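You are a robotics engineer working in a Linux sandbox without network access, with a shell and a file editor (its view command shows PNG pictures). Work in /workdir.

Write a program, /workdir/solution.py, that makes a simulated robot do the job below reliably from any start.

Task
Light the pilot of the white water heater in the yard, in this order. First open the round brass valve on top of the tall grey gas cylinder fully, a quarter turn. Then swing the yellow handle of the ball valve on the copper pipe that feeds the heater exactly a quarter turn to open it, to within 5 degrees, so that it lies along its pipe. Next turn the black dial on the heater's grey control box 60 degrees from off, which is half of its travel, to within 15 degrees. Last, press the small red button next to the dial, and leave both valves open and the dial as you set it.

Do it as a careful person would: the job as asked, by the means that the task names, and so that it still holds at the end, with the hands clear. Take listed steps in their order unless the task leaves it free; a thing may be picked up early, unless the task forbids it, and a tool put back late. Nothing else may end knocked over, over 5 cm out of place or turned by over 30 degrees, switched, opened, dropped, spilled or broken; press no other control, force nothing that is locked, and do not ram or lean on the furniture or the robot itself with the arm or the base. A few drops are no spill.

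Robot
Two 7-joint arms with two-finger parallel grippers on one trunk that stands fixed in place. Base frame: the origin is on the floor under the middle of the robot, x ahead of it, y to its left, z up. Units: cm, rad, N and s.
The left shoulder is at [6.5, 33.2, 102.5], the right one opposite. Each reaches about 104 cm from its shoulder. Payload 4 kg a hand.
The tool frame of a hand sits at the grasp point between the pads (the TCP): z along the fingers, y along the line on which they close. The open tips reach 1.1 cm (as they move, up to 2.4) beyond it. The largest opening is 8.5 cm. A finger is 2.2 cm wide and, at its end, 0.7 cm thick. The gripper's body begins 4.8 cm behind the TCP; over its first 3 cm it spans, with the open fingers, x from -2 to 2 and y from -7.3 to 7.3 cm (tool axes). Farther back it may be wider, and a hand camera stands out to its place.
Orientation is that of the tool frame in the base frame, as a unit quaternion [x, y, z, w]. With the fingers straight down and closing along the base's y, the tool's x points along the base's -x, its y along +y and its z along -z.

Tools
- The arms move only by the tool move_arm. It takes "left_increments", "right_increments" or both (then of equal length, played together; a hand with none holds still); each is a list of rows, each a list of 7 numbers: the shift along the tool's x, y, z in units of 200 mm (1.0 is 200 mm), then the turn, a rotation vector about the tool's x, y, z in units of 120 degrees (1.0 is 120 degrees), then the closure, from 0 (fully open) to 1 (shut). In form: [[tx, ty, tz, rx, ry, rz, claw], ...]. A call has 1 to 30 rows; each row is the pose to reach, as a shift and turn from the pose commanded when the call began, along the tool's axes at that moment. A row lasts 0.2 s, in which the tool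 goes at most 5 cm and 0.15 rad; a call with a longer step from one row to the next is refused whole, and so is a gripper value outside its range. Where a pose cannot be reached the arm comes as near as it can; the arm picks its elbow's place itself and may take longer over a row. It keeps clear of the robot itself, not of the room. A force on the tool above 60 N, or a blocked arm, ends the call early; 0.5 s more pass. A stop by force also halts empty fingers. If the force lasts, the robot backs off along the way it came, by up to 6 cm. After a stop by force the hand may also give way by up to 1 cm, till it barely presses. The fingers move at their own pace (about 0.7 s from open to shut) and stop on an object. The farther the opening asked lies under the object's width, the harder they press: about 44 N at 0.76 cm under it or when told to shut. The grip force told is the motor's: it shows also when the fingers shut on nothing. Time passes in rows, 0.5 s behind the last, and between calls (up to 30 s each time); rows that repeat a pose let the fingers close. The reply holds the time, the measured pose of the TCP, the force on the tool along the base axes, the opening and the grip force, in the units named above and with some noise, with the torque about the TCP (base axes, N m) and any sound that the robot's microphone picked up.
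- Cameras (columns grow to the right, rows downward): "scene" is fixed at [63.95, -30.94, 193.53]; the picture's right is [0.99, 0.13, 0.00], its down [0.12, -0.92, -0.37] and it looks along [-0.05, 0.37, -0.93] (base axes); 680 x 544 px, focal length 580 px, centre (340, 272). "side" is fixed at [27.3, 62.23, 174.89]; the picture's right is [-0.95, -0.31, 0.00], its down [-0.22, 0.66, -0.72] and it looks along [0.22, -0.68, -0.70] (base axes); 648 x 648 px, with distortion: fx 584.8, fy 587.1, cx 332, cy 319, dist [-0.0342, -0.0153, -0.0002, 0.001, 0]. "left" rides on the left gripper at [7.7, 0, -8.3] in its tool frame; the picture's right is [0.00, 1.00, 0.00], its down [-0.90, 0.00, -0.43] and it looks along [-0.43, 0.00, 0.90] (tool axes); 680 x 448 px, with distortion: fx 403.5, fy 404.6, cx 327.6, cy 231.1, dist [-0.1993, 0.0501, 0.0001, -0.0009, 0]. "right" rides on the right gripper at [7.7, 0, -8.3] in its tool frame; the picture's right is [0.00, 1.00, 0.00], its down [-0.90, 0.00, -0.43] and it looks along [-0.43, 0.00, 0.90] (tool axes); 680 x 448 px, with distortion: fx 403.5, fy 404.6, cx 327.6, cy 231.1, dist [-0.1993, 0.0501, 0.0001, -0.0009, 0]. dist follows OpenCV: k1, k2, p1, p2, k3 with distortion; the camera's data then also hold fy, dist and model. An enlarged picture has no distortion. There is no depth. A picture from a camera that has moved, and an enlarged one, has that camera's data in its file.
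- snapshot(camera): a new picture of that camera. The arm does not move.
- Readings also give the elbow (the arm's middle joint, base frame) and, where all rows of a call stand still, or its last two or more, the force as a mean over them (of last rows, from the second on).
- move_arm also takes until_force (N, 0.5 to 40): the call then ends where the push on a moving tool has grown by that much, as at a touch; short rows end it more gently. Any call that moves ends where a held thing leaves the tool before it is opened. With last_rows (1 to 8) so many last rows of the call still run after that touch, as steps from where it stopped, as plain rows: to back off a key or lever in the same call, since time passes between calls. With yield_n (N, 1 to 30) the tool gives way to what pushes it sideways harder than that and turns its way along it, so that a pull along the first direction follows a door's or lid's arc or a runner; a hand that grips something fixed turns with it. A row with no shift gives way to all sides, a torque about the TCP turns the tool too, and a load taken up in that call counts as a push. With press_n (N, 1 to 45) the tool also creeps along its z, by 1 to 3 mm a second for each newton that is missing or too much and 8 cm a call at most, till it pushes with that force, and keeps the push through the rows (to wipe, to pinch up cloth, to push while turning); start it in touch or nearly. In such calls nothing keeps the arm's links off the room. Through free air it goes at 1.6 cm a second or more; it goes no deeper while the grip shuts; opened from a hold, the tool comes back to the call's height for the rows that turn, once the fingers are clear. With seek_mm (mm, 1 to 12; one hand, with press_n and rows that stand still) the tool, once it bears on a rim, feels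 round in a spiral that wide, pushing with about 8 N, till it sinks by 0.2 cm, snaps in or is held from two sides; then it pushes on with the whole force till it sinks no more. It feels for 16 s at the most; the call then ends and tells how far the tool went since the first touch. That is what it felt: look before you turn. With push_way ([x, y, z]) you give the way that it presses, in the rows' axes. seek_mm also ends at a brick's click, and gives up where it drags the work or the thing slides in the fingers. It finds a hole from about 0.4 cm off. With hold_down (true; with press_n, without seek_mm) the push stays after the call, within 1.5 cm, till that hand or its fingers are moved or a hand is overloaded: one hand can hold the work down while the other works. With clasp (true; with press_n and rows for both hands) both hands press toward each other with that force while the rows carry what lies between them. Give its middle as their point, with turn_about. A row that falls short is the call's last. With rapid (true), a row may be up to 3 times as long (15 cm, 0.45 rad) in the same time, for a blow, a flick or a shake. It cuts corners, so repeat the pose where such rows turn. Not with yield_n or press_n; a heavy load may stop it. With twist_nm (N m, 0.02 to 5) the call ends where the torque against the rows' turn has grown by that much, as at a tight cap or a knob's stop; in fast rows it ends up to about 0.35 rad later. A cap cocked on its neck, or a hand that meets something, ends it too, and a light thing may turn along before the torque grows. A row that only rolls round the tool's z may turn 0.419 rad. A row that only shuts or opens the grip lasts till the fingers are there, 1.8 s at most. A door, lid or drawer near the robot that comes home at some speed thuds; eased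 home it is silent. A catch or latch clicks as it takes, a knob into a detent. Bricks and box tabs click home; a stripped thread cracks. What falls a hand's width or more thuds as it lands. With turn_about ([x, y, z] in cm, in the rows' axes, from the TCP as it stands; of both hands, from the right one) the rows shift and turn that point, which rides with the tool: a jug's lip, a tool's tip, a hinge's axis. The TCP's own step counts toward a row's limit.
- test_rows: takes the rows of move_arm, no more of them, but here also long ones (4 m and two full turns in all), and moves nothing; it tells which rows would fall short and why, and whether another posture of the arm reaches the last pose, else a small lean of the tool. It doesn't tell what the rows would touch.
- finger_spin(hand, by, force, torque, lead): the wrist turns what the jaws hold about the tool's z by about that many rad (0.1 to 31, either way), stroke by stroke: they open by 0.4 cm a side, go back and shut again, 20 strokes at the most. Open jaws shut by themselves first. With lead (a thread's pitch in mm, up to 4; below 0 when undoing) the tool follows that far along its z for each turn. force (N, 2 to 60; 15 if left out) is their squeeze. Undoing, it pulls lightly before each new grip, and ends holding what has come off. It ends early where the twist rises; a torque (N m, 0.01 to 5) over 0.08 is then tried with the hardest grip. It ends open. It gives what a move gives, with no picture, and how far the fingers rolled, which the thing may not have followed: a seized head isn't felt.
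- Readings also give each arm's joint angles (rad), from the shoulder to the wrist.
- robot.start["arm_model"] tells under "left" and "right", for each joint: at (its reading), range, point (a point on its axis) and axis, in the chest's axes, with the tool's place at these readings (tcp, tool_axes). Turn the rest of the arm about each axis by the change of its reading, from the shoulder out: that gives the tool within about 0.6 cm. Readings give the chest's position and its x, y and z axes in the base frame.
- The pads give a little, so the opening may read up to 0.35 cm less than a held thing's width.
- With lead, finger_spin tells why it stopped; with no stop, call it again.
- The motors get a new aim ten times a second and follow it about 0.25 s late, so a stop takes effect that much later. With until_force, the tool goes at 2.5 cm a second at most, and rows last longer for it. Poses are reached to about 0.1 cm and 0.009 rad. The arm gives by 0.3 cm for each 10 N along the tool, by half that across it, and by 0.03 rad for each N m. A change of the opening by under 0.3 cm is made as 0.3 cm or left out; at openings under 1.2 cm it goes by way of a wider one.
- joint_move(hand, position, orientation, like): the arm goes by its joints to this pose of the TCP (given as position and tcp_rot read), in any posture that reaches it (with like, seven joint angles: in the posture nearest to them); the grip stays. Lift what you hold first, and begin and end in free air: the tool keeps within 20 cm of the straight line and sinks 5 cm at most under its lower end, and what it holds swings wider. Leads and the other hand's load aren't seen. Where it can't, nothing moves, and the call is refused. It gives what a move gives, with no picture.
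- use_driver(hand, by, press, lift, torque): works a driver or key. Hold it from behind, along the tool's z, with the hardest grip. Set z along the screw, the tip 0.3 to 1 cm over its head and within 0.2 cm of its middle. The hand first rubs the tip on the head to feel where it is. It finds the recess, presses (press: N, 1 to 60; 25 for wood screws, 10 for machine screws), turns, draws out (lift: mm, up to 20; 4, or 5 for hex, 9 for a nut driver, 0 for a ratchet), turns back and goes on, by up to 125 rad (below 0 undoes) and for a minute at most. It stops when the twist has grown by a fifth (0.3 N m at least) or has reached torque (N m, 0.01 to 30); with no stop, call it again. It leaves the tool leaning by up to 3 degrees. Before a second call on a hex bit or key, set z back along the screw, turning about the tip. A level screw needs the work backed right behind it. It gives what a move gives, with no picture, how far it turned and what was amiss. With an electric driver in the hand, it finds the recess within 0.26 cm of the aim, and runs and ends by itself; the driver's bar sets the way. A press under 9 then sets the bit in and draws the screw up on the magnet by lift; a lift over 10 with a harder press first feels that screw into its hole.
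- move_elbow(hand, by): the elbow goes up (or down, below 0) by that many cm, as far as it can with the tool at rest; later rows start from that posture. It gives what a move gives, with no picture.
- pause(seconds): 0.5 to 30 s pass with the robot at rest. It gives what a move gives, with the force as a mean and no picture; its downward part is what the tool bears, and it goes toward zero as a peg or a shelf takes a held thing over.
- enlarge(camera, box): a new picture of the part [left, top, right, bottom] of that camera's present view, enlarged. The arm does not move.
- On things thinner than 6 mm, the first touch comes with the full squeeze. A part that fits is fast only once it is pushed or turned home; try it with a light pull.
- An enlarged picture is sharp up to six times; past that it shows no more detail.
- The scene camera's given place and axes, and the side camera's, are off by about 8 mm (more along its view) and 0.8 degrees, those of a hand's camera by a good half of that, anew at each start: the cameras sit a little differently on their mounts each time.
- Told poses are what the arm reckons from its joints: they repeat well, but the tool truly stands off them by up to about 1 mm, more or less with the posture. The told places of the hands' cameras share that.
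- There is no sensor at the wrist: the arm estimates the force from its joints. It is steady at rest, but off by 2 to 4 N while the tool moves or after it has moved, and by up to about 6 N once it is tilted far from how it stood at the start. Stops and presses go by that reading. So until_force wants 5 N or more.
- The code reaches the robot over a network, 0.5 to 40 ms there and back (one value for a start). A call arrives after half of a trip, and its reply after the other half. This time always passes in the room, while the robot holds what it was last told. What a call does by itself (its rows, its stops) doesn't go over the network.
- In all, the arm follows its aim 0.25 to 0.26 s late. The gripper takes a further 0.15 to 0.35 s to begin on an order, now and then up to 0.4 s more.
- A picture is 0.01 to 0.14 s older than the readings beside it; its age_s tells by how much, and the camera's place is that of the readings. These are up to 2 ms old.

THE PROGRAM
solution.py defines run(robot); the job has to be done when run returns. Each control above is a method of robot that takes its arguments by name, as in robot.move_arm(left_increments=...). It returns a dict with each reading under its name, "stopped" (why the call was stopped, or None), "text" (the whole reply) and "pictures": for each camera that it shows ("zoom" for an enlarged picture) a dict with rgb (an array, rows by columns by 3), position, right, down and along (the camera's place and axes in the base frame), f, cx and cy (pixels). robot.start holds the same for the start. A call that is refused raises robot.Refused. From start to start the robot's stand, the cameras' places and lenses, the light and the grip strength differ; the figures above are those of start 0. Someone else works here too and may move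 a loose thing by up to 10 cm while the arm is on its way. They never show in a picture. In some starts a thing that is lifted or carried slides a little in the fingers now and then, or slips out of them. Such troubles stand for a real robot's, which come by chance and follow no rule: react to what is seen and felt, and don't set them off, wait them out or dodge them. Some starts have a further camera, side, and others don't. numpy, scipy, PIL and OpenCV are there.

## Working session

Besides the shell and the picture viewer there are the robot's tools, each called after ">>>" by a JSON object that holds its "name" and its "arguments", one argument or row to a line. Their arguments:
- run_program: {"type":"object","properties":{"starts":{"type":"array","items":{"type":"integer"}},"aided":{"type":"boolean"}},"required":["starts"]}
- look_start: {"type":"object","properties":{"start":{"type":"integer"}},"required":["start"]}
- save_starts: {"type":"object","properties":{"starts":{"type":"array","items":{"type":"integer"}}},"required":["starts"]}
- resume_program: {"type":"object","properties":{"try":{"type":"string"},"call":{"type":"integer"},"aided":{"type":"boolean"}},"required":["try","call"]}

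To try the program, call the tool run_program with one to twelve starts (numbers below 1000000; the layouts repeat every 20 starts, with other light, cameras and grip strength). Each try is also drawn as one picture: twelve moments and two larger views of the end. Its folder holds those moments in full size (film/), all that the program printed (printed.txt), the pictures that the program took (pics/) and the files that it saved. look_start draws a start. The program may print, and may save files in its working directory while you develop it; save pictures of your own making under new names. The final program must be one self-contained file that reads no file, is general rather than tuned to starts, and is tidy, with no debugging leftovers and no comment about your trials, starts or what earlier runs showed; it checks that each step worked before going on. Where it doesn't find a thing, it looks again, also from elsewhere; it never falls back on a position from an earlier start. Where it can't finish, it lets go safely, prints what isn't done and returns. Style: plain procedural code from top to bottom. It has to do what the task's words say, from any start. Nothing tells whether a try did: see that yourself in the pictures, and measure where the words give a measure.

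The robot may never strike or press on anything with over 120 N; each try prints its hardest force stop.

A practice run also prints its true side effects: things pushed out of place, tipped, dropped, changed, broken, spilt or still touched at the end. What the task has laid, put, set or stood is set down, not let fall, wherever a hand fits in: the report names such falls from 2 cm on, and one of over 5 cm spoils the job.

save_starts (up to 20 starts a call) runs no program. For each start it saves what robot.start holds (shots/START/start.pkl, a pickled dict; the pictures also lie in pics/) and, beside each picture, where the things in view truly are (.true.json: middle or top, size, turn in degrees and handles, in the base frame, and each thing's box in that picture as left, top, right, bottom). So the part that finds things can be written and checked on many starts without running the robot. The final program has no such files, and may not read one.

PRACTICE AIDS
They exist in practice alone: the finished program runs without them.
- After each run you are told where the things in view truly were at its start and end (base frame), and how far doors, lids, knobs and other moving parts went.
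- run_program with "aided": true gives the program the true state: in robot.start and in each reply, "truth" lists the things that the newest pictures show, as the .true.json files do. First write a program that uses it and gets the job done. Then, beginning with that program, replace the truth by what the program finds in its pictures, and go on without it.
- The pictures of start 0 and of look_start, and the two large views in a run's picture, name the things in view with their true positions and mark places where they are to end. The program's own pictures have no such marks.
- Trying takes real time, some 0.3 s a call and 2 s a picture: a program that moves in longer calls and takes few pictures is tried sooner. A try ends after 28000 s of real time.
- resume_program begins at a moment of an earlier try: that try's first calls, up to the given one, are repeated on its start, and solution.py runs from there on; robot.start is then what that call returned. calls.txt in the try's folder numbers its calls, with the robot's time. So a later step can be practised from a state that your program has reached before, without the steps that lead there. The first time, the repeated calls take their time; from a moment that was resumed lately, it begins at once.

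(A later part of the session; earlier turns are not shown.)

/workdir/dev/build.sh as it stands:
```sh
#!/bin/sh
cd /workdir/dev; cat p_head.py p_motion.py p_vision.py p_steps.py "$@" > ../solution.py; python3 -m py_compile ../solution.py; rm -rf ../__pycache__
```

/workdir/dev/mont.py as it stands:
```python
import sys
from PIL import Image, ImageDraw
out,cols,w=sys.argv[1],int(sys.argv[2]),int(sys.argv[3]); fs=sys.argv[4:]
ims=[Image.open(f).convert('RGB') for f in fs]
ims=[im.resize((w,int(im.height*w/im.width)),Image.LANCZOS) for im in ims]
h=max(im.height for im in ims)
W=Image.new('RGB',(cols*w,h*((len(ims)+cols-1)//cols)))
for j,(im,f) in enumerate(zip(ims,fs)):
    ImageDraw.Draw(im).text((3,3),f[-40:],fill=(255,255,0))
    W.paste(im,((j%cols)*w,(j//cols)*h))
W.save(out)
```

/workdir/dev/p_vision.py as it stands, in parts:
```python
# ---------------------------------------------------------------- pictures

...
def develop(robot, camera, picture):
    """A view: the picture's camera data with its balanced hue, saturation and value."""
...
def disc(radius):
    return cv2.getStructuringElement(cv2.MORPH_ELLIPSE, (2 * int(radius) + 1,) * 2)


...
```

View /workdir/runs/009_start10/film.png

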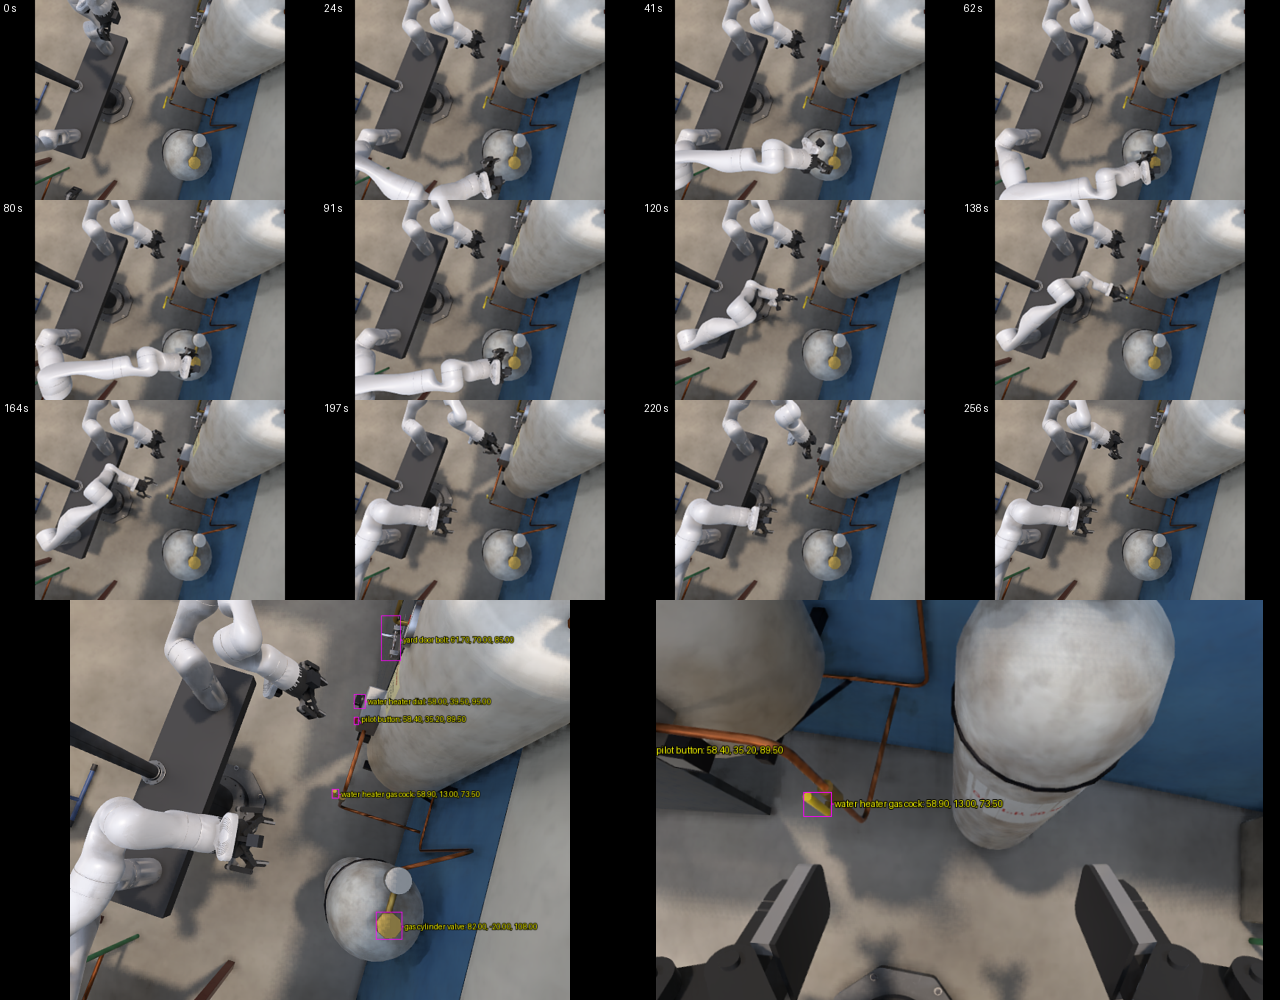

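```bash
cd /workdir/runs/009_start10; ls . ; grep -v '^travel' trace.txt | cut -c1-230; cat printed.txt | cut -c1-300
```

```text
calls.txt
film
film.png
pics
printed.txt
solution.py
trace.txt
find ['button'] t=0.0 [28.47, 24.55, 127.87] F[0.0, 0.0, 0.0] T[0.0, 0.0, 0.0] op8.52 -> [58.75 36.08 89.03]
find ['wheel'] t=7.3 [55.99, -11.99, 125.97] F[-0.8, -2.6, -2.7] T[0.09, -0.47, 0.22] op8.52 -> [ 82.23 -20.12 108.27]
find ['handle'] t=7.3 [55.99, -11.99, 125.97] F[-0.8, -2.6, -2.7] T[0.09, -0.47, 0.22] op8.52 -> [59.04  9.8  69.48]
play ['right', 8.5] t=15.6 [55.98, -11.96, 125.97] F[-2.1, -1.3, -0.9] T[-0.07, -0.28, 0.09] op8.52 -> ('', None)
fit_shapes [] t=47.6 [75.04, -15.89, 114.95] F[-1.6, -0.3, -0.7] T[-0.25, -0.29, 0.11] op8.52 -> (array([ 81.86, -19.95, 108.02,   3.08,   1.18]), np.float64(1.13), [5])
measure_wheel [] t=47.6 [75.04, -15.89, 114.95] F[-1.6, -0.3, -0.7] T[-0.25, -0.29, 0.11] op8.52 -> {'centre': array([ 81.86, -19.95, 108.02]), 'width': np.float64(6.160898556371091), 'mount': array([-0.11,  0.19, -0.07,  0.  , -0
examine ['wheel'] t=47.6 [75.04, -15.89, 114.95] F[-1.6, -0.3, -0.7] T[-0.25, -0.29, 0.11] op8.52 -> {'centre': array([ 81.86, -19.95, 108.02]), 'width': np.float64(6.160898556371091), 'mount': array([-0.11,  0.19, -0.07,  0.  , -
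play ['right', 8.5] t=50.2 [77.99, -18.19, 112.56] F[-2.0, -0.9, -2.0] T[-0.14, -0.31, 0.18] op8.52 -> ('', None)
play ['right', 8.5] t=53.3 [81.94, -19.95, 108.37] F[-2.8, -0.8, -0.2] T[-0.05, -0.3, 0.32] op8.52 -> ('', None)
play ['right', 0.0] t=55.2 [81.92, -19.96, 108.34] F[-2.4, -0.7, 0.0] T[0.01, -0.37, 0.42] op6.32 -> ('', None)
play ['right', 0.0] t=56.1 [81.92, -19.96, 108.34] F[-2.4, -0.2, 0.4] T[-0.33, 0.01, 0.04] op6.32 -> ('', None)
grasp ['wheel', 8.5, 5.2, 7.2] t=56.1 [81.92, -19.96, 108.34] F[-2.4, -0.2, 0.4] T[-0.33, 0.01, 0.04] op6.32 -> True
play ['right', 0.0] t=62.2 [81.93, -20.03, 108.36] F[0.3, -2.8, -0.5] T[0.16, -0.24, -0.33] op6.32 -> ('', None)
swing ['right', 0.0, 50.0, 0.0] t=62.2 [81.93, -20.03, 108.36] F[0.3, -2.8, -0.5] T[0.16, -0.24, -0.33] op6.32 -> True
angle_about [] t=62.2 [81.93, -20.03, 108.36] F[0.3, -2.8, -0.5] T[0.16, -0.24, -0.33] op6.32 -> 49.90359949738178
play ['right', 8.5] t=63.9 [81.88, -19.94, 108.34] F[-2.6, -1.1, -0.6] T[0.1, -0.27, -0.1] op8.52 -> ('', None)
play ['right', 8.5] t=65.2 [78.0, -21.73, 112.6] F[-1.3, -0.1, -3.4] T[0.18, -0.28, -0.16] op8.52 -> ('', None)
play ['right', 8.5] t=70.5 [78.03, -18.13, 112.51] F[-1.9, -1.6, -2.1] T[-0.12, -0.37, 0.12] op8.52 -> ('', None)
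play ['right', 8.5] t=73.4 [81.9, -19.98, 108.33] F[-2.1, -0.6, -1.0] T[-0.23, -0.32, 0.2] op8.52 -> ('', None)
play ['right', 0.0] t=75.3 [81.91, -19.94, 108.4] F[2.0, 0.5, -1.2] T[-0.37, -0.12, 0.05] op6.36 -> ('', None)
play ['right', 0.0] t=76.2 [81.91, -19.94, 108.4] F[-0.8, -0.7, -1.5] T[-0.01, -0.42, 0.38] op6.36 -> ('', None)
grasp ['wheel', 8.5, 5.2, 7.2] t=76.2 [81.91, -19.94, 108.4] F[-0.8, -0.7, -1.5] T[-0.01, -0.42, 0.38] op6.36 -> True
play ['right', 0.0] t=80.3 [81.9, -19.98, 108.41] F[-0.7, -3.1, -1.6] T[0.13, -0.32, -0.08] op6.36 -> ('', None)
swing ['right', 0.0, 30.1, 0.0] t=80.3 [81.9, -19.98, 108.41] F[-0.7, -3.1, -1.6] T[0.13, -0.32, -0.08] op6.36 -> True
play ['right', 0.0] t=81.4 [81.9, -19.99, 108.41] F[-0.7, -2.7, -1.7] T[-0.18, -0.43, -0.16] op6.36 -> ('', None)
swing ['right', 30.1, 31.6, 0.0] t=81.4 [81.9, -19.99, 108.41] F[-0.7, -2.7, -1.7] T[-0.18, -0.43, -0.16] op6.36 -> True
play ['right', 0.0] t=82.5 [81.9, -19.99, 108.41] F[-0.6, -2.9, -1.7] T[-0.15, -0.42, -0.2] op6.36 -> ('', None)
swing ['right', 31.6, 33.1, 0.0] t=82.5 [81.9, -19.99, 108.41] F[-0.6, -2.9, -1.7] T[-0.15, -0.42, -0.2] op6.36 -> True
play ['right', 0.0] t=83.6 [81.9, -19.99, 108.41] F[0.0, -3.6, -1.9] T[0.4, -0.31, -0.18] op6.36 -> ('', None)
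swing ['right', 33.1, 34.6, 0.0] t=83.6 [81.9, -19.99, 108.41] F[0.0, -3.6, -1.9] T[0.4, -0.31, -0.18] op6.36 -> True
play ['right', 0.0] t=84.7 [81.9, -19.99, 108.41] F[-0.7, -3.7, -2.0] T[-0.04, -0.24, 0.1] op6.36 -> ('', None)
swing ['right', 34.6, 36.1, 0.0] t=84.7 [81.9, -19.99, 108.41] F[-0.7, -3.7, -2.0] T[-0.04, -0.24, 0.1] op6.36 -> True
play ['right', 0.0] t=85.8 [81.9, -20.01, 108.4] F[-0.6, -4.8, -3.0] T[0.47, -0.45, -0.1] op6.36 -> ('', None)
swing ['right', 36.1, 37.6, 0.0] t=85.8 [81.9, -20.01, 108.4] F[-0.6, -4.8, -3.0] T[0.47, -0.45, -0.1] op6.36 -> True
play ['right', 0.0] t=86.9 [81.9, -20.01, 108.4] F[-0.8, -4.3, -2.8] T[0.4, -0.39, -0.11] op6.36 -> ('', None)
swing ['right', 37.6, 39.1, 0.0] t=86.9 [81.9, -20.01, 108.4] F[-0.8, -4.3, -2.8] T[0.4, -0.39, -0.11] op6.36 -> True
play ['right', 0.0] t=88.0 [81.9, -20.01, 108.37] F[0.1, -2.6, -2.9] T[-0.49, -0.45, -0.88] op6.36 -> ('', None)
swing ['right', 39.1, 40.6, 0.0] t=88.0 [81.9, -20.01, 108.37] F[0.1, -2.6, -2.9] T[-0.49, -0.45, -0.88] op6.36 -> True
creep_to_stop ['right', 30.1, 55.0, 0.0] t=88.0 [81.9, -20.01, 108.37] F[0.1, -2.6, -2.9] T[-0.49, -0.45, -0.88] op6.36 -> True
angle_about [] t=88.0 [81.9, -20.01, 108.37] F[0.1, -2.6, -2.9] T[-0.49, -0.45, -0.88] op6.36 -> 39.92708095137405
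play ['right', 8.5] t=89.9 [81.88, -19.92, 108.37] F[-2.1, -1.0, -3.4] T[0.14, -0.57, 0.05] op8.48 -> ('', None)
play ['right', 8.5] t=91.2 [77.79, -21.06, 112.59] F[-1.9, -0.4, -2.0] T[-0.02, -0.25, -0.01] op8.48 -> ('', None)
play ['right', 8.5] t=92.5 [77.8, -21.07, 112.57] F[-2.3, 0.1, -2.0] T[-0.04, -0.32, -0.04] op8.48 -> ('', None)
play ['right', 8.5] t=94.4 [69.52, -23.41, 121.05] F[-0.6, -0.9, -2.0] T[0.2, -0.33, -0.03] op8.48 -> ('', None)
play ['right', 8.5] t=106.4 [48.01, -10.02, 116.03] F[-1.5, -0.5, -0.1] T[-0.04, 0.01, -0.05] op8.48 -> ('', None)
fit_shapes [] t=119.7 [49.78, 7.29, 77.19] F[-1.0, 0.3, -1.5] T[-0.12, -0.25, -0.14] op8.48 -> (array([58.7 ,  9.15, 70.08, -0.01, -1.  ,  0.01,  0.67,  9.32]), np.float64(0.26), [4])
measure_rod [] t=119.7 [49.78, 7.29, 77.19] F[-1.0, 0.3, -1.5] T[-0.12, -0.25, -0.14] op8.48 -> {'middle': array([58.7 ,  9.15, 70.08]), 'way': array([-0.01, -1.  ,  0.01]), 'length': np.float64(9.318617842283308), 'mount': array(
measure_handle [] t=119.7 [49.78, 7.29, 77.19] F[-1.0, 0.3, -1.5] T[-0.12, -0.25, -0.14] op8.48 -> {'middle': array([58.7 ,  9.15, 70.08]), 'way': array([-0.01, -1.  ,  0.01]), 'length': np.float64(9.318617842283308), 'mount': arr
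examine ['handle'] t=119.7 [49.78, 7.29, 77.19] F[-1.0, 0.3, -1.5] T[-0.12, -0.25, -0.14] op8.48 -> {'middle': array([58.7 ,  9.15, 70.08]), 'way': array([-0.01, -1.  ,  0.01]), 'length': np.float64(9.318617842283308), 'mount': ar
angle_about [] t=119.7 [49.78, 7.29, 77.19] F[-1.0, 0.3, -1.5] T[-0.12, -0.25, -0.14] op8.48 -> 0.5264433082078902
play ['right', 4.5] t=123.6 [52.34, 6.85, 73.09] F[-3.4, -2.0, -1.5] T[-0.11, -0.28, 0.22] op4.48 -> ('', None)
play ['right', 4.5] t=126.7 [57.8, 6.77, 70.49] F[-2.5, -0.2, -0.4] T[-0.24, -0.02, 0.1] op4.48 -> ('', None)
play ['right', 0.0] t=128.8 [57.76, 6.79, 70.46] F[-2.5, -0.4, -0.7] T[-0.45, -0.14, 0.21] op1.36 -> ('', None)
play ['right', 0.0] t=129.7 [57.76, 6.79, 70.46] F[-2.9, -0.6, -0.8] T[-0.15, -0.31, 0.04] op1.36 -> ('', None)
grasp ['handle', 4.5, 0.9, 2.2] t=129.7 [57.76, 6.79, 70.46] F[-2.9, -0.6, -0.8] T[-0.15, -0.31, 0.04] op1.36 -> True
play ['right', 1.7] t=131.4 [57.76, 6.79, 70.46] F[-2.1, -0.5, -1.0] T[-0.14, -0.04, 0.0] op1.68 -> ('', None)
play ['right', 1.7] t=137.9 [57.91, 12.03, 76.67] F[-4.6, -5.5, -3.0] T[0.07, -0.47, 0.23] op1.72 -> ('', None)
swing ['right', 0.5, 82.0, 1.7] t=137.9 [57.91, 12.03, 76.67] F[-4.6, -5.5, -3.0] T[0.07, -0.47, 0.23] op1.72 -> True
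play ['right', 1.7] t=139.0 [57.91, 12.24, 76.72] F[-3.4, -5.9, -2.9] T[0.01, -0.42, 0.42] op1.72 -> ('', None)
swing ['right', 82.0, 83.5, 1.7] t=139.0 [57.91, 12.24, 76.72] F[-3.4, -5.9, -2.9] T[0.01, -0.42, 0.42] op1.72 -> True
play ['right', 1.7] t=140.1 [57.94, 12.3, 76.73] F[-3.8, -5.8, -2.2] T[0.11, -0.55, 0.3] op1.72 -> ('', None)
swing ['right', 83.5, 85.0, 1.7] t=140.1 [57.94, 12.3, 76.73] F[-3.8, -5.8, -2.2] T[0.11, -0.55, 0.3] op1.72 -> True
play ['right', 1.7] t=141.2 [57.95, 12.47, 76.71] F[-2.9, -5.3, -3.2] T[-0.01, -0.36, 0.27] op1.72 -> ('', None)
swing ['right', 85.0, 86.5, 1.7] t=141.2 [57.95, 12.47, 76.71] F[-2.9, -5.3, -3.2] T[-0.01, -0.36, 0.27] op1.72 -> True
play ['right', 1.7] t=142.3 [57.97, 12.66, 76.78] F[-1.8, -5.3, -1.5] T[0.08, -0.45, 0.26] op1.72 -> ('', None)
swing ['right', 86.5, 88.0, 1.7] t=142.3 [57.97, 12.66, 76.78] F[-1.8, -5.3, -1.5] T[0.08, -0.45, 0.26] op1.72 -> True
play ['right', 1.7] t=143.4 [57.97, 12.87, 76.77] F[-1.8, -6.0, -1.1] T[0.08, -0.34, 0.38] op1.72 -> ('', None)
swing ['right', 88.0, 89.5, 1.7] t=143.4 [57.97, 12.87, 76.77] F[-1.8, -6.0, -1.1] T[0.08, -0.34, 0.38] op1.72 -> True
play ['right', 1.7] t=144.5 [57.95, 13.0, 76.78] F[-3.3, -6.5, -0.5] T[0.13, -0.37, 0.39] op1.72 -> ('', None)
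swing ['right', 89.5, 91.0, 1.7] t=144.5 [57.95, 13.0, 76.78] F[-3.3, -6.5, -0.5] T[0.13, -0.37, 0.39] op1.72 -> True
play ['right', 1.7] t=145.6 [57.91, 13.17, 76.75] F[-3.2, -6.3, 0.1] T[0.09, -0.39, 0.4] op1.72 -> ('', None)
swing ['right', 91.0, 92.5, 1.7] t=145.6 [57.91, 13.17, 76.75] F[-3.2, -6.3, 0.1] T[0.09, -0.39, 0.4] op1.72 -> True
play ['right', 1.7] t=146.7 [57.93, 13.16, 76.71] F[-3.4, -8.1, 0.5] T[0.06, -0.39, 0.25] op1.76 -> ('', None)
swing ['right', 92.5, 94.0, 1.7] t=146.7 [57.93, 13.16, 76.71] F[-3.4, -8.1, 0.5] T[0.06, -0.39, 0.25] op1.76 -> True
play ['right', 1.7] t=147.8 [57.97, 13.13, 76.68] F[-3.5, -10.2, -0.1] T[-0.04, -0.35, 0.15] op1.8 -> ('', None)
swing ['right', 94.0, 95.5, 1.7] t=147.8 [57.97, 13.13, 76.68] F[-3.5, -10.2, -0.1] T[-0.04, -0.35, 0.15] op1.8 -> True
play ['right', 1.7] t=148.9 [57.96, 13.11, 76.65] F[-5.9, -12.5, 1.2] T[-0.03, -0.26, 0.04] op1.84 -> ('', None)
swing ['right', 95.5, 97.0, 1.7] t=148.9 [57.96, 13.11, 76.65] F[-5.9, -12.5, 1.2] T[-0.03, -0.26, 0.04] op1.84 -> True
play ['right', 1.7] t=150.0 [57.96, 13.11, 76.63] F[-5.8, -14.9, 1.8] T[0.05, -0.2, 0.2] op1.84 -> ('', None)
swing ['right', 97.0, 98.5, 1.7] t=150.0 [57.96, 13.11, 76.63] F[-5.8, -14.9, 1.8] T[0.05, -0.2, 0.2] op1.84 -> True
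play ['right', 1.7] t=151.1 [57.97, 13.12, 76.6] F[-8.1, -18.8, 2.6] T[0.1, -0.43, 0.2] op1.92 -> ('', None)
swing ['right', 98.5, 100.0, 1.7] t=151.1 [57.97, 13.12, 76.6] F[-8.1, -18.8, 2.6] T[0.1, -0.43, 0.2] op1.92 -> True
creep_to_stop ['right', 82.0, 100.0, 1.7] t=151.1 [57.97, 13.12, 76.6] F[-8.1, -18.8, 2.6] T[0.1, -0.43, 0.2] op1.92 -> True
play ['right', 4.5] t=153.8 [57.97, 13.05, 76.61] F[-2.0, -2.4, -0.5] T[-0.05, -0.21, 0.3] op4.48 -> ('', None)
play ['right', 4.5] t=154.9 [52.38, 14.11, 79.06] F[-1.6, -0.8, -2.2] T[-0.05, -0.31, 0.07] op4.48 -> ('', None)
play ['right', 8.5] t=156.8 [52.39, 14.12, 79.06] F[-1.8, -0.7, -2.2] T[-0.09, -0.32, 0.06] op8.48 -> ('', None)
fit_shapes [] t=168.2 [49.55, 11.11, 82.03] F[-1.6, 0.1, -2.7] T[-0.06, -0.35, -0.09] op8.48 -> (array([58.74, 12.99, 73.89, -0.01,  0.  , -1.  ,  0.68,  9.41]), np.float64(0.37), [4])
measure_rod [] t=168.2 [49.55, 11.11, 82.03] F[-1.6, 0.1, -2.7] T[-0.06, -0.35, -0.09] op8.48 -> {'middle': array([58.74, 12.99, 73.89]), 'way': array([-0.01,  0.  , -1.  ]), 'length': np.float64(9.406882446617205), 'mount': array
examine ['handle'] t=168.2 [49.55, 11.11, 82.03] F[-1.6, 0.1, -2.7] T[-0.06, -0.35, -0.09] op8.48 -> {'middle': array([58.74, 12.99, 73.89]), 'way': array([-0.01,  0.  , -1.  ]), 'length': np.float64(9.406882446617205), 'mount': a
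angle_about [] t=168.2 [49.55, 11.11, 82.03] F[-1.6, 0.1, -2.7] T[-0.06, -0.35, -0.09] op8.48 -> 89.90057926069117
play ['left', 8.5] t=178.1 [48.79, 33.43, 103.76] F[0.5, 1.5, -0.2] T[0.0, -0.04, -0.03] op8.52 -> ('', None)
fit_shapes [] t=189.8 [48.0, -10.0, 116.01] F[-2.2, -0.2, -2.2] T[-0.08, -0.33, -0.06] op8.48 -> (array([57.92, 35.08, 89.61,  1.01,  0.69, 56.35, 39.18, 96.25,  1.86,  1.44,  0.21]), np.float64(0.38), [5, 5])
fit_shapes [] t=189.8 [48.0, -10.0, 116.01] F[-2.2, -0.2, -2.2] T[-0.08, -0.33, -0.06] op8.48 -> (array([57.95, 35.09, 89.68,  0.98,  0.67, 56.36, 39.02, 96.14, 92.56,  0.41,  1.04]), np.float64(1.17), [5, 5])
fit_shapes [] t=189.8 [48.0, -10.0, 116.01] F[-2.2, -0.2, -2.2] T[-0.08, -0.33, -0.06] op8.48 -> (array([57.95, 35.09, 89.68,  0.98,  0.67, 56.36, 39.02, 96.14, 92.62,  0.41,  1.04]), np.float64(1.16), [5, 5])
measure_panel [] t=189.8 [48.0, -10.0, 116.01] F[-2.2, -0.2, -2.2] T[-0.08, -0.33, -0.06] op8.48 -> {'button': array([57.92, 35.08, 89.61]), 'dial': array([56.35, 39.22, 94.95]), 'pointer': array([-0.  , -0.03,  1.  ]), 'mount': a
examine ['button'] t=189.8 [50.01, 34.02, 101.92] F[-0.5, 2.0, 0.7] T[-0.07, -0.06, -0.11] op8.52 -> {'button': array([57.92, 35.08, 89.61]), 'dial': array([56.35, 39.22, 94.95]), 'pointer': array([-0.  , -0.03,  1.  ]), 'mount': 
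angle_about [] t=189.8 [48.0, -10.0, 116.01] F[-2.2, -0.2, -2.2] T[-0.08, -0.33, -0.06] op8.48 -> 1.86038464017566
play ['left', 3.4] t=194.4 [50.99, 39.11, 100.11] F[-0.3, -0.9, 1.3] T[0.17, -0.04, 0.15] op3.4 -> ('', None)
play ['left', 3.4] t=197.5 [55.22, 39.18, 95.73] F[-0.3, 1.5, 0.4] T[0.03, -0.27, -0.09] op3.4 -> ('', None)
play ['left', 0.0] t=199.4 [55.2, 39.44, 95.85] F[0.1, 3.8, 1.6] T[0.06, 0.18, 0.05] op1.0 -> ('', None)
play ['left', 0.0] t=200.3 [55.2, 39.45, 95.85] F[0.3, 0.4, 0.5] T[0.05, -0.27, 0.18] op1.0 -> ('', None)
grasp ['button', 3.4, 0.5, 1.6] t=200.3 [55.2, 39.45, 95.85] F[0.3, 0.4, 0.5] T[0.05, -0.27, 0.18] op1.0 -> True
play ['left', 0.0] t=206.8 [55.22, 38.69, 95.51] F[0.1, 2.4, 5.2] T[-0.07, 0.12, -0.2] op1.0 -> ('', None)
swing ['left', 1.9, 61.9, 0.0] t=206.8 [55.22, 38.69, 95.51] F[0.1, 2.4, 5.2] T[-0.07, 0.12, -0.2] op1.0 -> True
play ['left', 3.4] t=209.1 [55.22, 38.69, 95.51] F[-0.3, 2.5, 0.3] T[-0.07, -0.03, -0.2] op3.36 -> ('', None)
play ['left', 3.4] t=210.4 [50.89, 35.0, 97.38] F[0.6, 1.4, 1.0] T[-0.04, -0.03, 0.02] op3.36 -> ('', None)
play ['left', 8.5] t=212.5 [50.9, 35.03, 97.35] F[0.5, 1.6, 0.9] T[-0.04, -0.04, 0.0] op8.52 -> ('', None)
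fit_shapes [] t=226.8 [48.0, -9.99, 116.02] F[-0.9, -1.5, -1.7] T[0.11, -0.27, 0.1] op8.48 -> (array([ 57.84,  35.06,  89.77,   0.99,   0.66,  56.34,  37.92,  95.51, -28.44,   0.41,   0.98]), np.float64(1.27), [5, 5])
fit_shapes [] t=226.8 [48.0, -9.99, 116.02] F[-0.9, -1.5, -1.7] T[0.11, -0.27, 0.1] op8.48 -> (array([57.86, 35.05, 89.69,  1.02,  0.68, 56.39, 38.06, 95.57, 61.22,  1.43,  0.22]), np.float64(0.33), [5, 5])
fit_shapes [] t=226.8 [48.0, -9.99, 116.02] F[-0.9, -1.5, -1.7] T[0.11, -0.27, 0.1] op8.48 -> (array([57.86, 35.05, 89.69,  1.02,  0.68, 56.39, 38.06, 95.57, 61.24,  1.43,  0.22]), np.float64(0.33), [5, 5])
measure_panel [] t=226.8 [48.0, -9.99, 116.02] F[-0.9, -1.5, -1.7] T[0.11, -0.27, 0.1] op8.48 -> {'button': array([57.86, 35.05, 89.69]), 'dial': array([56.4 , 39.2 , 94.95]), 'pointer': array([-0.01, -0.88,  0.48]), 'mount': arra
examine ['button'] t=226.8 [49.76, 34.01, 102.09] F[-0.8, 2.8, 1.5] T[-0.1, -0.17, -0.28] op8.52 -> {'button': array([57.86, 35.05, 89.69]), 'dial': array([56.4 , 39.2 , 94.95]), 'pointer': array([-0.01, -0.88,  0.48]), 'mount': a
angle_about [] t=226.8 [48.0, -9.99, 116.02] F[-0.9, -1.5, -1.7] T[0.11, -0.27, 0.1] op8.48 -> 61.221606432279366
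play ['left', 0.0] t=231.0 [47.86, 32.45, 104.44] F[0.8, 1.8, 1.4] T[-0.05, 0.18, -0.05] op0.0 -> ('', None)
play ['left', 0.0] t=236.8 [54.45, 34.32, 90.18] F[-1.2, -1.2, 1.7] T[-0.23, -0.08, 0.29] op0.0 -> ('', None)
play ['left', 0.0] t=242.7 [55.93, 34.31, 90.13] F[-4.0, -0.7, 1.6] T[-0.06, -0.17, 0.21] op0.0 -> ('stopped in row 27 (left hand): the force on the tool changed by as muc', 'click')
play ['left', 0.0] t=243.3 [55.97, 34.29, 90.1] F[-6.4, -1.6, 3.6] T[-0.17, -0.09, 0.06] op0.0 -> ('', None)
play ['left', 0.0] t=247.6 [54.55, 34.35, 90.12] F[-0.1, -0.3, -0.2] T[0.08, -0.08, 0.27] op0.0 -> ('', None)
play ['left', 0.0] t=248.9 [54.57, 34.38, 90.12] F[-0.2, -0.5, -0.1] T[0.08, -0.09, 0.28] op0.0 -> ('', None)
play ['left', 0.0] t=250.0 [50.25, 30.73, 92.3] F[0.2, 1.5, 0.3] T[-0.04, -0.15, 0.03] op0.0 -> ('', None)
play ['left', 8.5] t=252.3 [50.29, 30.75, 92.3] F[-0.7, 1.5, -0.1] T[-0.02, -0.08, -0.07] op8.52 -> ('', None)
shows_new_flame [] t=256.1 [48.0, -10.0, 116.01] F[-1.1, -0.9, -1.2] T[0.07, -0.29, 0.08] op8.48 -> True
Done: both valves are open, the dial is set and the pilot burns.
```

>>> {"name": "run_program", "arguments": {
  "starts": [13,1011,60116,8,19,17,12,5]
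}}

```text
start 13: the program ran to its end; ended at 258 s after 125 calls; force stops 0; side effects: none; picture: runs/010_start13/film.png
truly, at the start (base frame, cm): gas cylinder valve middle [82.0, -30.0, 108.0], turned to 0.0 degrees (shut 0.0, open 90.0); water heater gas cock middle [58.9, -0.5, 70.0], turned to -0.0 degrees (shut 0.0, open 90.0); water heater dial middle [58.0, 29.5, 95.0], turned to -0.0 degrees (shut 0.0, open 120.0); pilot button middle [58.4, 25.2, 89.5], slid to -0.0 (shut 0.0, open 0.4)
truly, at the end (base frame, cm): gas cylinder valve middle [82.0, -30.0, 108.0], turned to 90.0 degrees (shut 0.0, open 90.0); water heater gas cock middle [58.9, 3.0, 73.5], turned to 90.0 degrees (shut 0.0, open 90.0); water heater dial middle [58.0, 29.5, 95.0], turned to 61.0 degrees (shut 0.0, open 120.0); pilot button middle [58.4, 25.2, 89.5], slid to -0.0 (shut 0.0, open 0.4); yard door bolt middle [61.7, 60.0, 85.0], slid to 0.0 (shut 3.5, open 0.0)
truly, parts that move: gas cylinder valve turns from 0 (shut) to 90 (open) degrees: 0 at the start, 0 to 90 on the way, 90 at the end; water heater gas cock turns from 0 (shut) to 90 (open) degrees: -0 at the start, -0 to 90 on the way, 90 at the end; water heater dial turns from 0 (shut) to 120 (open) degrees: -0 at the start, -0 to 61 on the way, 61 at the end; pilot button slides from 0 (shut) to 4 (open) mm: -0 at the start, -0 to 4 on the way, -0 at the end; yard door bolt slides from 35 (shut) to 0 (open) mm: 0 at the start, 0 to 0 on the way, 0 at the end
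Done: both valves are open, the dial is set and the pilot burns.

start 1011: the program ran to its end; ended at 279 s after 128 calls; force stops 0; side effects: none; picture: runs/010_start1011/film.png
truly, at the start (base frame, cm): gas cylinder valve middle [77.0, -25.0, 108.0], turned to 0.0 degrees (shut 0.0, open 90.0); water heater gas cock middle [53.9, 4.5, 70.0], turned to -0.0 degrees (shut 0.0, open 90.0); water heater dial middle [53.0, 34.5, 95.0], turned to -0.0 degrees (shut 0.0, open 120.0); pilot button middle [53.4, 30.2, 89.5], slid to -0.0 (shut 0.0, open 0.4)
truly, at the end (base frame, cm): gas cylinder valve middle [77.0, -25.0, 108.0], turned to 90.0 degrees (shut 0.0, open 90.0); water heater gas cock middle [53.9, 8.0, 73.5], turned to 90.0 degrees (shut 0.0, open 90.0); water heater dial middle [53.0, 34.5, 95.0], turned to 60.5 degrees (shut 0.0, open 120.0); pilot button middle [53.4, 30.2, 89.5], slid to -0.0 (shut 0.0, open 0.4); yard door bolt middle [56.7, 65.0, 85.0], slid to 0.0 (shut 3.5, open 0.0)
truly, parts that move: gas cylinder valve turns from 0 (shut) to 90 (open) degrees: 0 at the start, 0 to 90 on the way, 90 at the end; water heater gas cock turns from 0 (shut) to 90 (open) degrees: -0 at the start, -0 to 90 on the way, 90 at the end; water heater dial turns from 0 (shut) to 120 (open) degrees: -0 at the start, -0 to 60.6 on the way, 60.5 at the end; pilot button slides from 0 (shut) to 4 (open) mm: -0 at the start, -0 to 4 on the way, -0 at the end; yard door bolt slides from 35 (shut) to 0 (open) mm: 0 at the start, 0 to 0 on the way, 0 at the end
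Done: both valves are open, the dial is set and the pilot burns.

start 60116: the program ran to its end; ended at 277 s after 126 calls; force stops 0; side effects: none; picture: runs/010_start60116/film.png
truly, at the start (base frame, cm): gas cylinder valve middle [82.0, -20.0, 108.0], turned to 0.0 degrees (shut 0.0, open 90.0); water heater gas cock middle [58.9, 9.5, 70.0], turned to -0.0 degrees (shut 0.0, open 90.0); water heater dial middle [58.0, 39.5, 95.0], turned to -0.0 degrees (shut 0.0, open 120.0); pilot button middle [58.4, 35.2, 89.5], slid to -0.0 (shut 0.0, open 0.4)
truly, at the end (base frame, cm): gas cylinder valve middle [82.0, -20.0, 108.0], turned to 90.0 degrees (shut 0.0, open 90.0); water heater gas cock middle [58.9, 13.0, 73.5], turned to 90.0 degrees (shut 0.0, open 90.0); water heater dial middle [58.0, 39.5, 95.0], turned to 61.5 degrees (shut 0.0, open 120.0); pilot button middle [58.4, 35.2, 89.5], slid to -0.0 (shut 0.0, open 0.4); yard door bolt middle [61.7, 70.0, 85.0], slid to 0.0 (shut 3.5, open 0.0)
truly, parts that move: gas cylinder valve turns from 0 (shut) to 90 (open) degrees: 0 at the start, 0 to 90 on the way, 90 at the end; water heater gas cock turns from 0 (shut) to 90 (open) degrees: -0 at the start, -0 to 90 on the way, 90 at the end; water heater dial turns from 0 (shut) to 120 (open) degrees: -0 at the start, -0 to 61.6 on the way, 61.5 at the end; pilot button slides from 0 (shut) to 4 (open) mm: -0 at the start, -0 to 4 on the way, -0 at the end; yard door bolt slides from 35 (shut) to 0 (open) mm: 0 at the start, 0 to 0 on the way, 0 at the end
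Done: both valves are open, the dial is set and the pilot burns.

start 8: the program ran to its end; ended at 255 s after 123 calls; force stops 0; side effects: none; picture: runs/010_start8/film.png
truly, at the start (base frame, cm): gas cylinder valve middle [82.0, -25.0, 108.0], turned to 0.0 degrees (shut 0.0, open 90.0); water heater gas cock middle [58.9, 4.5, 70.0], turned to -0.0 degrees (shut 0.0, open 90.0); water heater dial middle [58.0, 34.5, 95.0], turned to -0.0 degrees (shut 0.0, open 120.0); pilot button middle [58.4, 30.2, 89.5], slid to -0.0 (shut 0.0, open 0.4)
truly, at the end (base frame, cm): gas cylinder valve middle [82.0, -25.0, 108.0], turned to 90.0 degrees (shut 0.0, open 90.0); water heater gas cock middle [58.9, 8.0, 73.5], turned to 90.0 degrees (shut 0.0, open 90.0); water heater dial middle [58.0, 34.5, 95.0], turned to 61.1 degrees (shut 0.0, open 120.0); pilot button middle [58.4, 30.2, 89.5], slid to -0.0 (shut 0.0, open 0.4); yard door bolt middle [61.7, 65.0, 85.0], slid to 0.0 (shut 3.5, open 0.0)
truly, parts that move: gas cylinder valve turns from 0 (shut) to 90 (open) degrees: 0 at the start, 0 to 90 on the way, 90 at the end; water heater gas cock turns from 0 (shut) to 90 (open) degrees: -0 at the start, -0 to 90 on the way, 90 at the end; water heater dial turns from 0 (shut) to 120 (open) degrees: -0 at the start, -0 to 61.1 on the way, 61.1 at the end; pilot button slides from 0 (shut) to 4 (open) mm: -0 at the start, -0 to 4 on the way, -0 at the end; yard door bolt slides from 35 (shut) to 0 (open) mm: 0 at the start, 0 to 0 on the way, 0 at the end
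Done: both valves are open, the dial is set and the pilot burns.

start 19: the program ran to its end; ended at 256 s after 123 calls; force stops 0; side effects: none; picture: runs/010_start19/film.png
truly, at the start (base frame, cm): gas cylinder valve middle [77.0, -25.0, 108.0], turned to 0.0 degrees (shut 0.0, open 90.0); water heater gas cock middle [53.9, 4.5, 70.0], turned to -0.0 degrees (shut 0.0, open 90.0); water heater dial middle [53.0, 34.5, 95.0], turned to -0.0 degrees (shut 0.0, open 120.0); pilot button middle [53.4, 30.2, 89.5], slid to -0.0 (shut 0.0, open 0.4)
truly, at the end (base frame, cm): gas cylinder valve middle [77.0, -25.0, 108.0], turned to 90.0 degrees (shut 0.0, open 90.0); water heater gas cock middle [53.9, 8.0, 73.5], turned to 90.0 degrees (shut 0.0, open 90.0); water heater dial middle [53.0, 34.5, 95.0], turned to 61.3 degrees (shut 0.0, open 120.0); pilot button middle [53.4, 30.2, 89.5], slid to -0.0 (shut 0.0, open 0.4); yard door bolt middle [56.7, 65.0, 85.0], slid to 0.0 (shut 3.5, open 0.0)
truly, parts that move: gas cylinder valve turns from 0 (shut) to 90 (open) degrees: 0 at the start, 0 to 90 on the way, 90 at the end; water heater gas cock turns from 0 (shut) to 90 (open) degrees: -0 at the start, -0 to 90 on the way, 90 at the end; water heater dial turns from 0 (shut) to 120 (open) degrees: -0 at the start, -0 to 61.4 on the way, 61.3 at the end; pilot button slides from 0 (shut) to 4 (open) mm: -0 at the start, -0 to 4 on the way, -0 at the end; yard door bolt slides from 35 (shut) to 0 (open) mm: 0 at the start, 0 to 0 on the way, 0 at the end
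Done: both valves are open, the dial is set and the pilot burns.

start 17: the program ran to its end; ended at 255 s after 123 calls; force stops 0; side effects: none; picture: runs/010_start17/film.png
truly, at the start (base frame, cm): gas cylinder valve middle [77.0, -25.0, 108.0], turned to 0.0 degrees (shut 0.0, open 90.0); water heater gas cock middle [53.9, 4.5, 70.0], turned to -0.0 degrees (shut 0.0, open 90.0); water heater dial middle [53.0, 34.5, 95.0], turned to -0.0 degrees (shut 0.0, open 120.0); pilot button middle [53.4, 30.2, 89.5], slid to -0.0 (shut 0.0, open 0.4)
truly, at the end (base frame, cm): gas cylinder valve middle [77.0, -25.0, 108.0], turned to 90.0 degrees (shut 0.0, open 90.0); water heater gas cock middle [53.9, 8.0, 73.5], turned to 90.0 degrees (shut 0.0, open 90.0); water heater dial middle [53.0, 34.5, 95.0], turned to 61.7 degrees (shut 0.0, open 120.0); pilot button middle [53.4, 30.2, 89.5], slid to -0.0 (shut 0.0, open 0.4); yard door bolt middle [56.7, 65.0, 85.0], slid to 0.0 (shut 3.5, open 0.0)
truly, parts that move: gas cylinder valve turns from 0 (shut) to 90 (open) degrees: 0 at the start, 0 to 90 on the way, 90 at the end; water heater gas cock turns from 0 (shut) to 90 (open) degrees: -0 at the start, -0 to 90 on the way, 90 at the end; water heater dial turns from 0 (shut) to 120 (open) degrees: -0 at the start, -0 to 61.7 on the way, 61.7 at the end; pilot button slides from 0 (shut) to 4 (open) mm: -0 at the start, -0 to 4 on the way, -0 at the end; yard door bolt slides from 35 (shut) to 0 (open) mm: 0 at the start, 0 to 0 on the way, 0 at the end
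Done: both valves are open, the dial is set and the pilot burns.

start 12: the program ran to its end; ended at 256 s after 127 calls; force stops 0; side effects: none; picture: runs/010_start12/film.png
truly, at the start (base frame, cm): gas cylinder valve middle [82.0, -25.0, 108.0], turned to 0.0 degrees (shut 0.0, open 90.0); water heater gas cock middle [58.9, 4.5, 70.0], turned to -0.0 degrees (shut 0.0, open 90.0); water heater dial middle [58.0, 34.5, 95.0], turned to -0.0 degrees (shut 0.0, open 120.0); pilot button middle [58.4, 30.2, 89.5], slid to -0.0 (shut 0.0, open 0.4)
truly, at the end (base frame, cm): gas cylinder valve middle [82.0, -25.0, 108.0], turned to 90.0 degrees (shut 0.0, open 90.0); water heater gas cock middle [58.9, 8.0, 73.5], turned to 90.0 degrees (shut 0.0, open 90.0); water heater dial middle [58.0, 34.5, 95.0], turned to 60.5 degrees (shut 0.0, open 120.0); pilot button middle [58.4, 30.2, 89.5], slid to -0.0 (shut 0.0, open 0.4); yard door bolt middle [61.7, 65.0, 85.0], slid to 0.0 (shut 3.5, open 0.0)
truly, parts that move: gas cylinder valve turns from 0 (shut) to 90 (open) degrees: 0 at the start, 0 to 90 on the way, 90 at the end; water heater gas cock turns from 0 (shut) to 90 (open) degrees: -0 at the start, -0 to 90 on the way, 90 at the end; water heater dial turns from 0 (shut) to 120 (open) degrees: -0 at the start, -0 to 60.7 on the way, 60.5 at the end; pilot button slides from 0 (shut) to 4 (open) mm: -0 at the start, -0 to 4 on the way, -0 at the end; yard door bolt slides from 35 (shut) to 0 (open) mm: 0 at the start, 0 to 0 on the way, 0 at the end
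Done: both valves are open, the dial is set and the pilot burns.

start 5: the program ran to its end; ended at 256 s after 126 calls; force stops 0; side effects: none; picture: runs/010_start5/film.png
truly, at the start (base frame, cm): gas cylinder valve middle [82.0, -30.0, 108.0], turned to 0.0 degrees (shut 0.0, open 90.0); water heater gas cock middle [58.9, -0.5, 70.0], turned to -0.0 degrees (shut 0.0, open 90.0); water heater dial middle [58.0, 29.5, 95.0], turned to -0.0 degrees (shut 0.0, open 120.0); pilot button middle [58.4, 25.2, 89.5], slid to -0.0 (shut 0.0, open 0.4)
truly, at the end (base frame, cm): gas cylinder valve middle [82.0, -30.0, 108.0], turned to 90.0 degrees (shut 0.0, open 90.0); water heater gas cock middle [58.9, 3.0, 73.5], turned to 90.0 degrees (shut 0.0, open 90.0); water heater dial middle [58.0, 29.5, 95.0], turned to 61.4 degrees (shut 0.0, open 120.0); pilot button middle [58.4, 25.2, 89.5], slid to -0.0 (shut 0.0, open 0.4); yard door bolt middle [61.7, 60.0, 85.0], slid to 0.0 (shut 3.5, open 0.0)
truly, parts that move: gas cylinder valve turns from 0 (shut) to 90 (open) degrees: 0 at the start, 0 to 90 on the way, 90 at the end; water heater gas cock turns from 0 (shut) to 90 (open) degrees: -0 at the start, -0 to 90 on the way, 90 at the end; water heater dial turns from 0 (shut) to 120 (open) degrees: -0 at the start, -0 to 61.4 on the way, 61.4 at the end; pilot button slides from 0 (shut) to 4 (open) mm: -0 at the start, -0 to 4 on the way, -0 at the end; yard door bolt slides from 35 (shut) to 0 (open) mm: 0 at the start, 0 to 0 on the way, 0 at the end
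Done: both valves are open, the dial is set and the pilot burns.
```

```bash
cd /workdir/dev; cat > an.py <<'E'
import glob,re,sys,json,numpy as np,types,cv2
from PIL import Image
exec(open('p_head.py').read()+open('p_motion.py').read()+open('p_vision.py').read())
def load(f):
    j=json.load(open(f[:-4]+'.json')); j['rgb']=np.array(Image.open(f).convert('RGB')); return j
for d in sorted(sum([glob.glob('../runs/%s_*'%a) for a in sys.argv[1:]],[])):
    L=open(d+'/trace.txt').read().split('\n')
    fits=[re.search(r'float64\(([\d.]+)\), (\[.*\])\)',l).groups() for l in L if l.startswith('fit_shapes')]
    ang=[round(float(l.split('-> ')[1]),1) for l in L if l.startswith('angle_about')]
    tz=[];Fy=[]
    for l in L:
        m=re.match(r"swing \['right', ([\d.-]+), ([\d.-]+), ([\d.]+)\].* F(\[.*?\]) T(\[.*?\])",l)
        if m and abs(float(m[2])-float(m[1])-1.5)<.11:
            if float(m[3])==0: tz.append(eval(m[5])[2])
            else: Fy.append(round(np.linalg.norm(eval(m[4]))))
    cs=[l.split('-> ')[1][0] for l in L if l.startswith('creep')]
    lefts=sorted(glob.glob(d+'/pics/*_left.png')); robot=types.SimpleNamespace(start={'pictures':{'left':load(lefts[0])}})
    b,a=[develop(robot,'left',load(f)) for f in lefts[-2:]]
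    br=a['value']>cv2.dilate(b['value'],disc(4))+0.25; bl=(a['hue']>150)&(a['hue']<260)
    print(d[8:],'fits',' '.join(f[0]+f[1].replace(' ','') for f in fits if float(f[0])<0.9 or ',' not in f[1]),'ang',ang,'\n    tz',tz,'Fmax',max(Fy or [0]),cs,'flame',br.sum(),(br&bl).sum(),'hue',np.percentile(a['hue'][br],[20,50,80]).round() if br.any() else '','maxv %.2f'%a['value'][br].max() if br.any() else '','notravel',sum(l.startswith('travel') and l.endswith('False') for l in L),'click',sum("'click'" in l for l in L))
E
python3 an.py 009 010
```

```text
009_start10 fits 1.13[5] 0.26[4] 0.37[4] 0.38[5,5] 0.33[5,5] 0.33[5,5] ang [49.9, 39.9, 0.5, 89.9, 1.9, 61.2] 
    tz [-0.16, -0.2, -0.18, 0.1, -0.1, -0.11, -0.88] Fmax 21 ['T', 'T'] flame 199 150 hue [ 12. 190. 198.] maxv 1.03 notravel 0 click 1
010_start1011 fits 1.26[5] 0.28[4] 0.49[4] 0.4[5,5] 0.4[5,5] 0.36[5,5] ang [49.7, 41.2, 0.7, 90.0, 0.5, 59.2] 
    tz [-0.2, -0.02, -0.46, -0.34, -0.22, -0.35, -0.19, -1.1] Fmax 15 ['T', 'T'] flame 202 157 hue [ 10. 205. 207.] maxv 0.96 notravel 0 click 1
010_start12 fits 1.22[5] 0.38[4] 0.56[4] 0.28[5,5] 0.45[5,5] ang [49.9, 43.8, 1.0, 90.2, 1.0, 59.5] 
    tz [-0.11, 0.24, -0.22, 0.13, -0.03, 0.02, -0.26, -0.15, -0.41, -0.67] Fmax 14 ['T', 'T'] flame 213 162 hue [ 11. 199. 203.] maxv 1.00 notravel 0 click 1
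010_start13 fits 1.26[5] 0.27[4] 0.53[4] 0.35[5,5] 0.29[5,5] 0.29[5,5] ang [49.9, 41.0, 1.4, 90.4, 1.3, 60.1] 
    tz [0.16, 0.39, 0.18, 0.38, 0.47, 0.43, 0.44, -0.69] Fmax 20 ['T', 'T'] flame 194 149 hue [ 10. 203. 204.] maxv 0.98 notravel 0 click 1
010_start17 fits 1.17[5] 0.3[4] 0.38[4] 0.32[5,5] 0.35[5,5] ang [49.9, 40.3, 0.9, 89.9, 1.8, 61.0] 
    tz [-0.23, -0.31, -0.26, -0.19, -0.15, -0.25, -0.3, -1.12] Fmax 14 ['T', 'T'] flame 206 158 hue [ 11. 202. 204.] maxv 0.90 notravel 0 click 1
010_start19 fits 1.24[5] 0.19[4] 0.3[4] 0.28[5,5] 0.26[5,5] 0.26[5,5] ang [49.7, 41.1, 0.3, 89.8, 1.5, 61.3] 
    tz [0.0, 0.1, 0.2, -0.22, -0.19, 0.06, -0.05, -0.83] Fmax 14 ['T', 'T'] flame 213 165 hue [ 12. 192. 198.] maxv 1.00 notravel 0 click 1
010_start5 fits 1.15[5] 0.36[4] 0.35[4] 0.28[5,5] 0.29[5,5] 0.29[5,5] ang [50.0, 41.8, 1.0, 90.3, 1.4, 61.0] 
    tz [0.3, 0.14, 0.38, 0.41, 0.62, 0.29, 0.13, 0.06, -0.49] Fmax 15 ['T', 'T'] flame 184 146 hue [198. 201. 203.] maxv 0.99 notravel 0 click 1
010_start60116 fits 1.25[5] 0.39[4] 0.37[4] 0.35[5,5] 0.28[5,5] 0.28[5,5] ang [50.1, 41.5, 0.4, 89.9, 1.5, 60.9] 
    tz [-0.2, -0.26, -0.02, -0.21, -0.1, -0.18, 0.18, -0.22, -1.02] Fmax 12 ['T', 'T'] flame 201 156 hue [ 10. 206. 208.] maxv 0.98 notravel 0 click 1
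010_start8 fits 1.09[5] 0.28[4] 0.34[4] 0.3[5,5] 0.3[5,5] 0.3[5,5] ang [49.6, 41.7, 0.2, 89.7, 0.8, 60.6] 
    tz [0.01, -0.17, -0.09, 0.42, 0.26, -0.11, -0.13, -0.55] Fmax 12 ['T', 'T'] flame 206 158 hue [ 11. 205. 206.] maxv 1.00 notravel 0 click 1
```

```bash
cd /workdir; f=""; for d in runs/009_* runs/010_*; do f="$f $(ls $d/pics/*_left.png | tail -1)"; done; python3 dev/mont.py /tmp/m.png 3 460 $f
```

```text
(no output)
```

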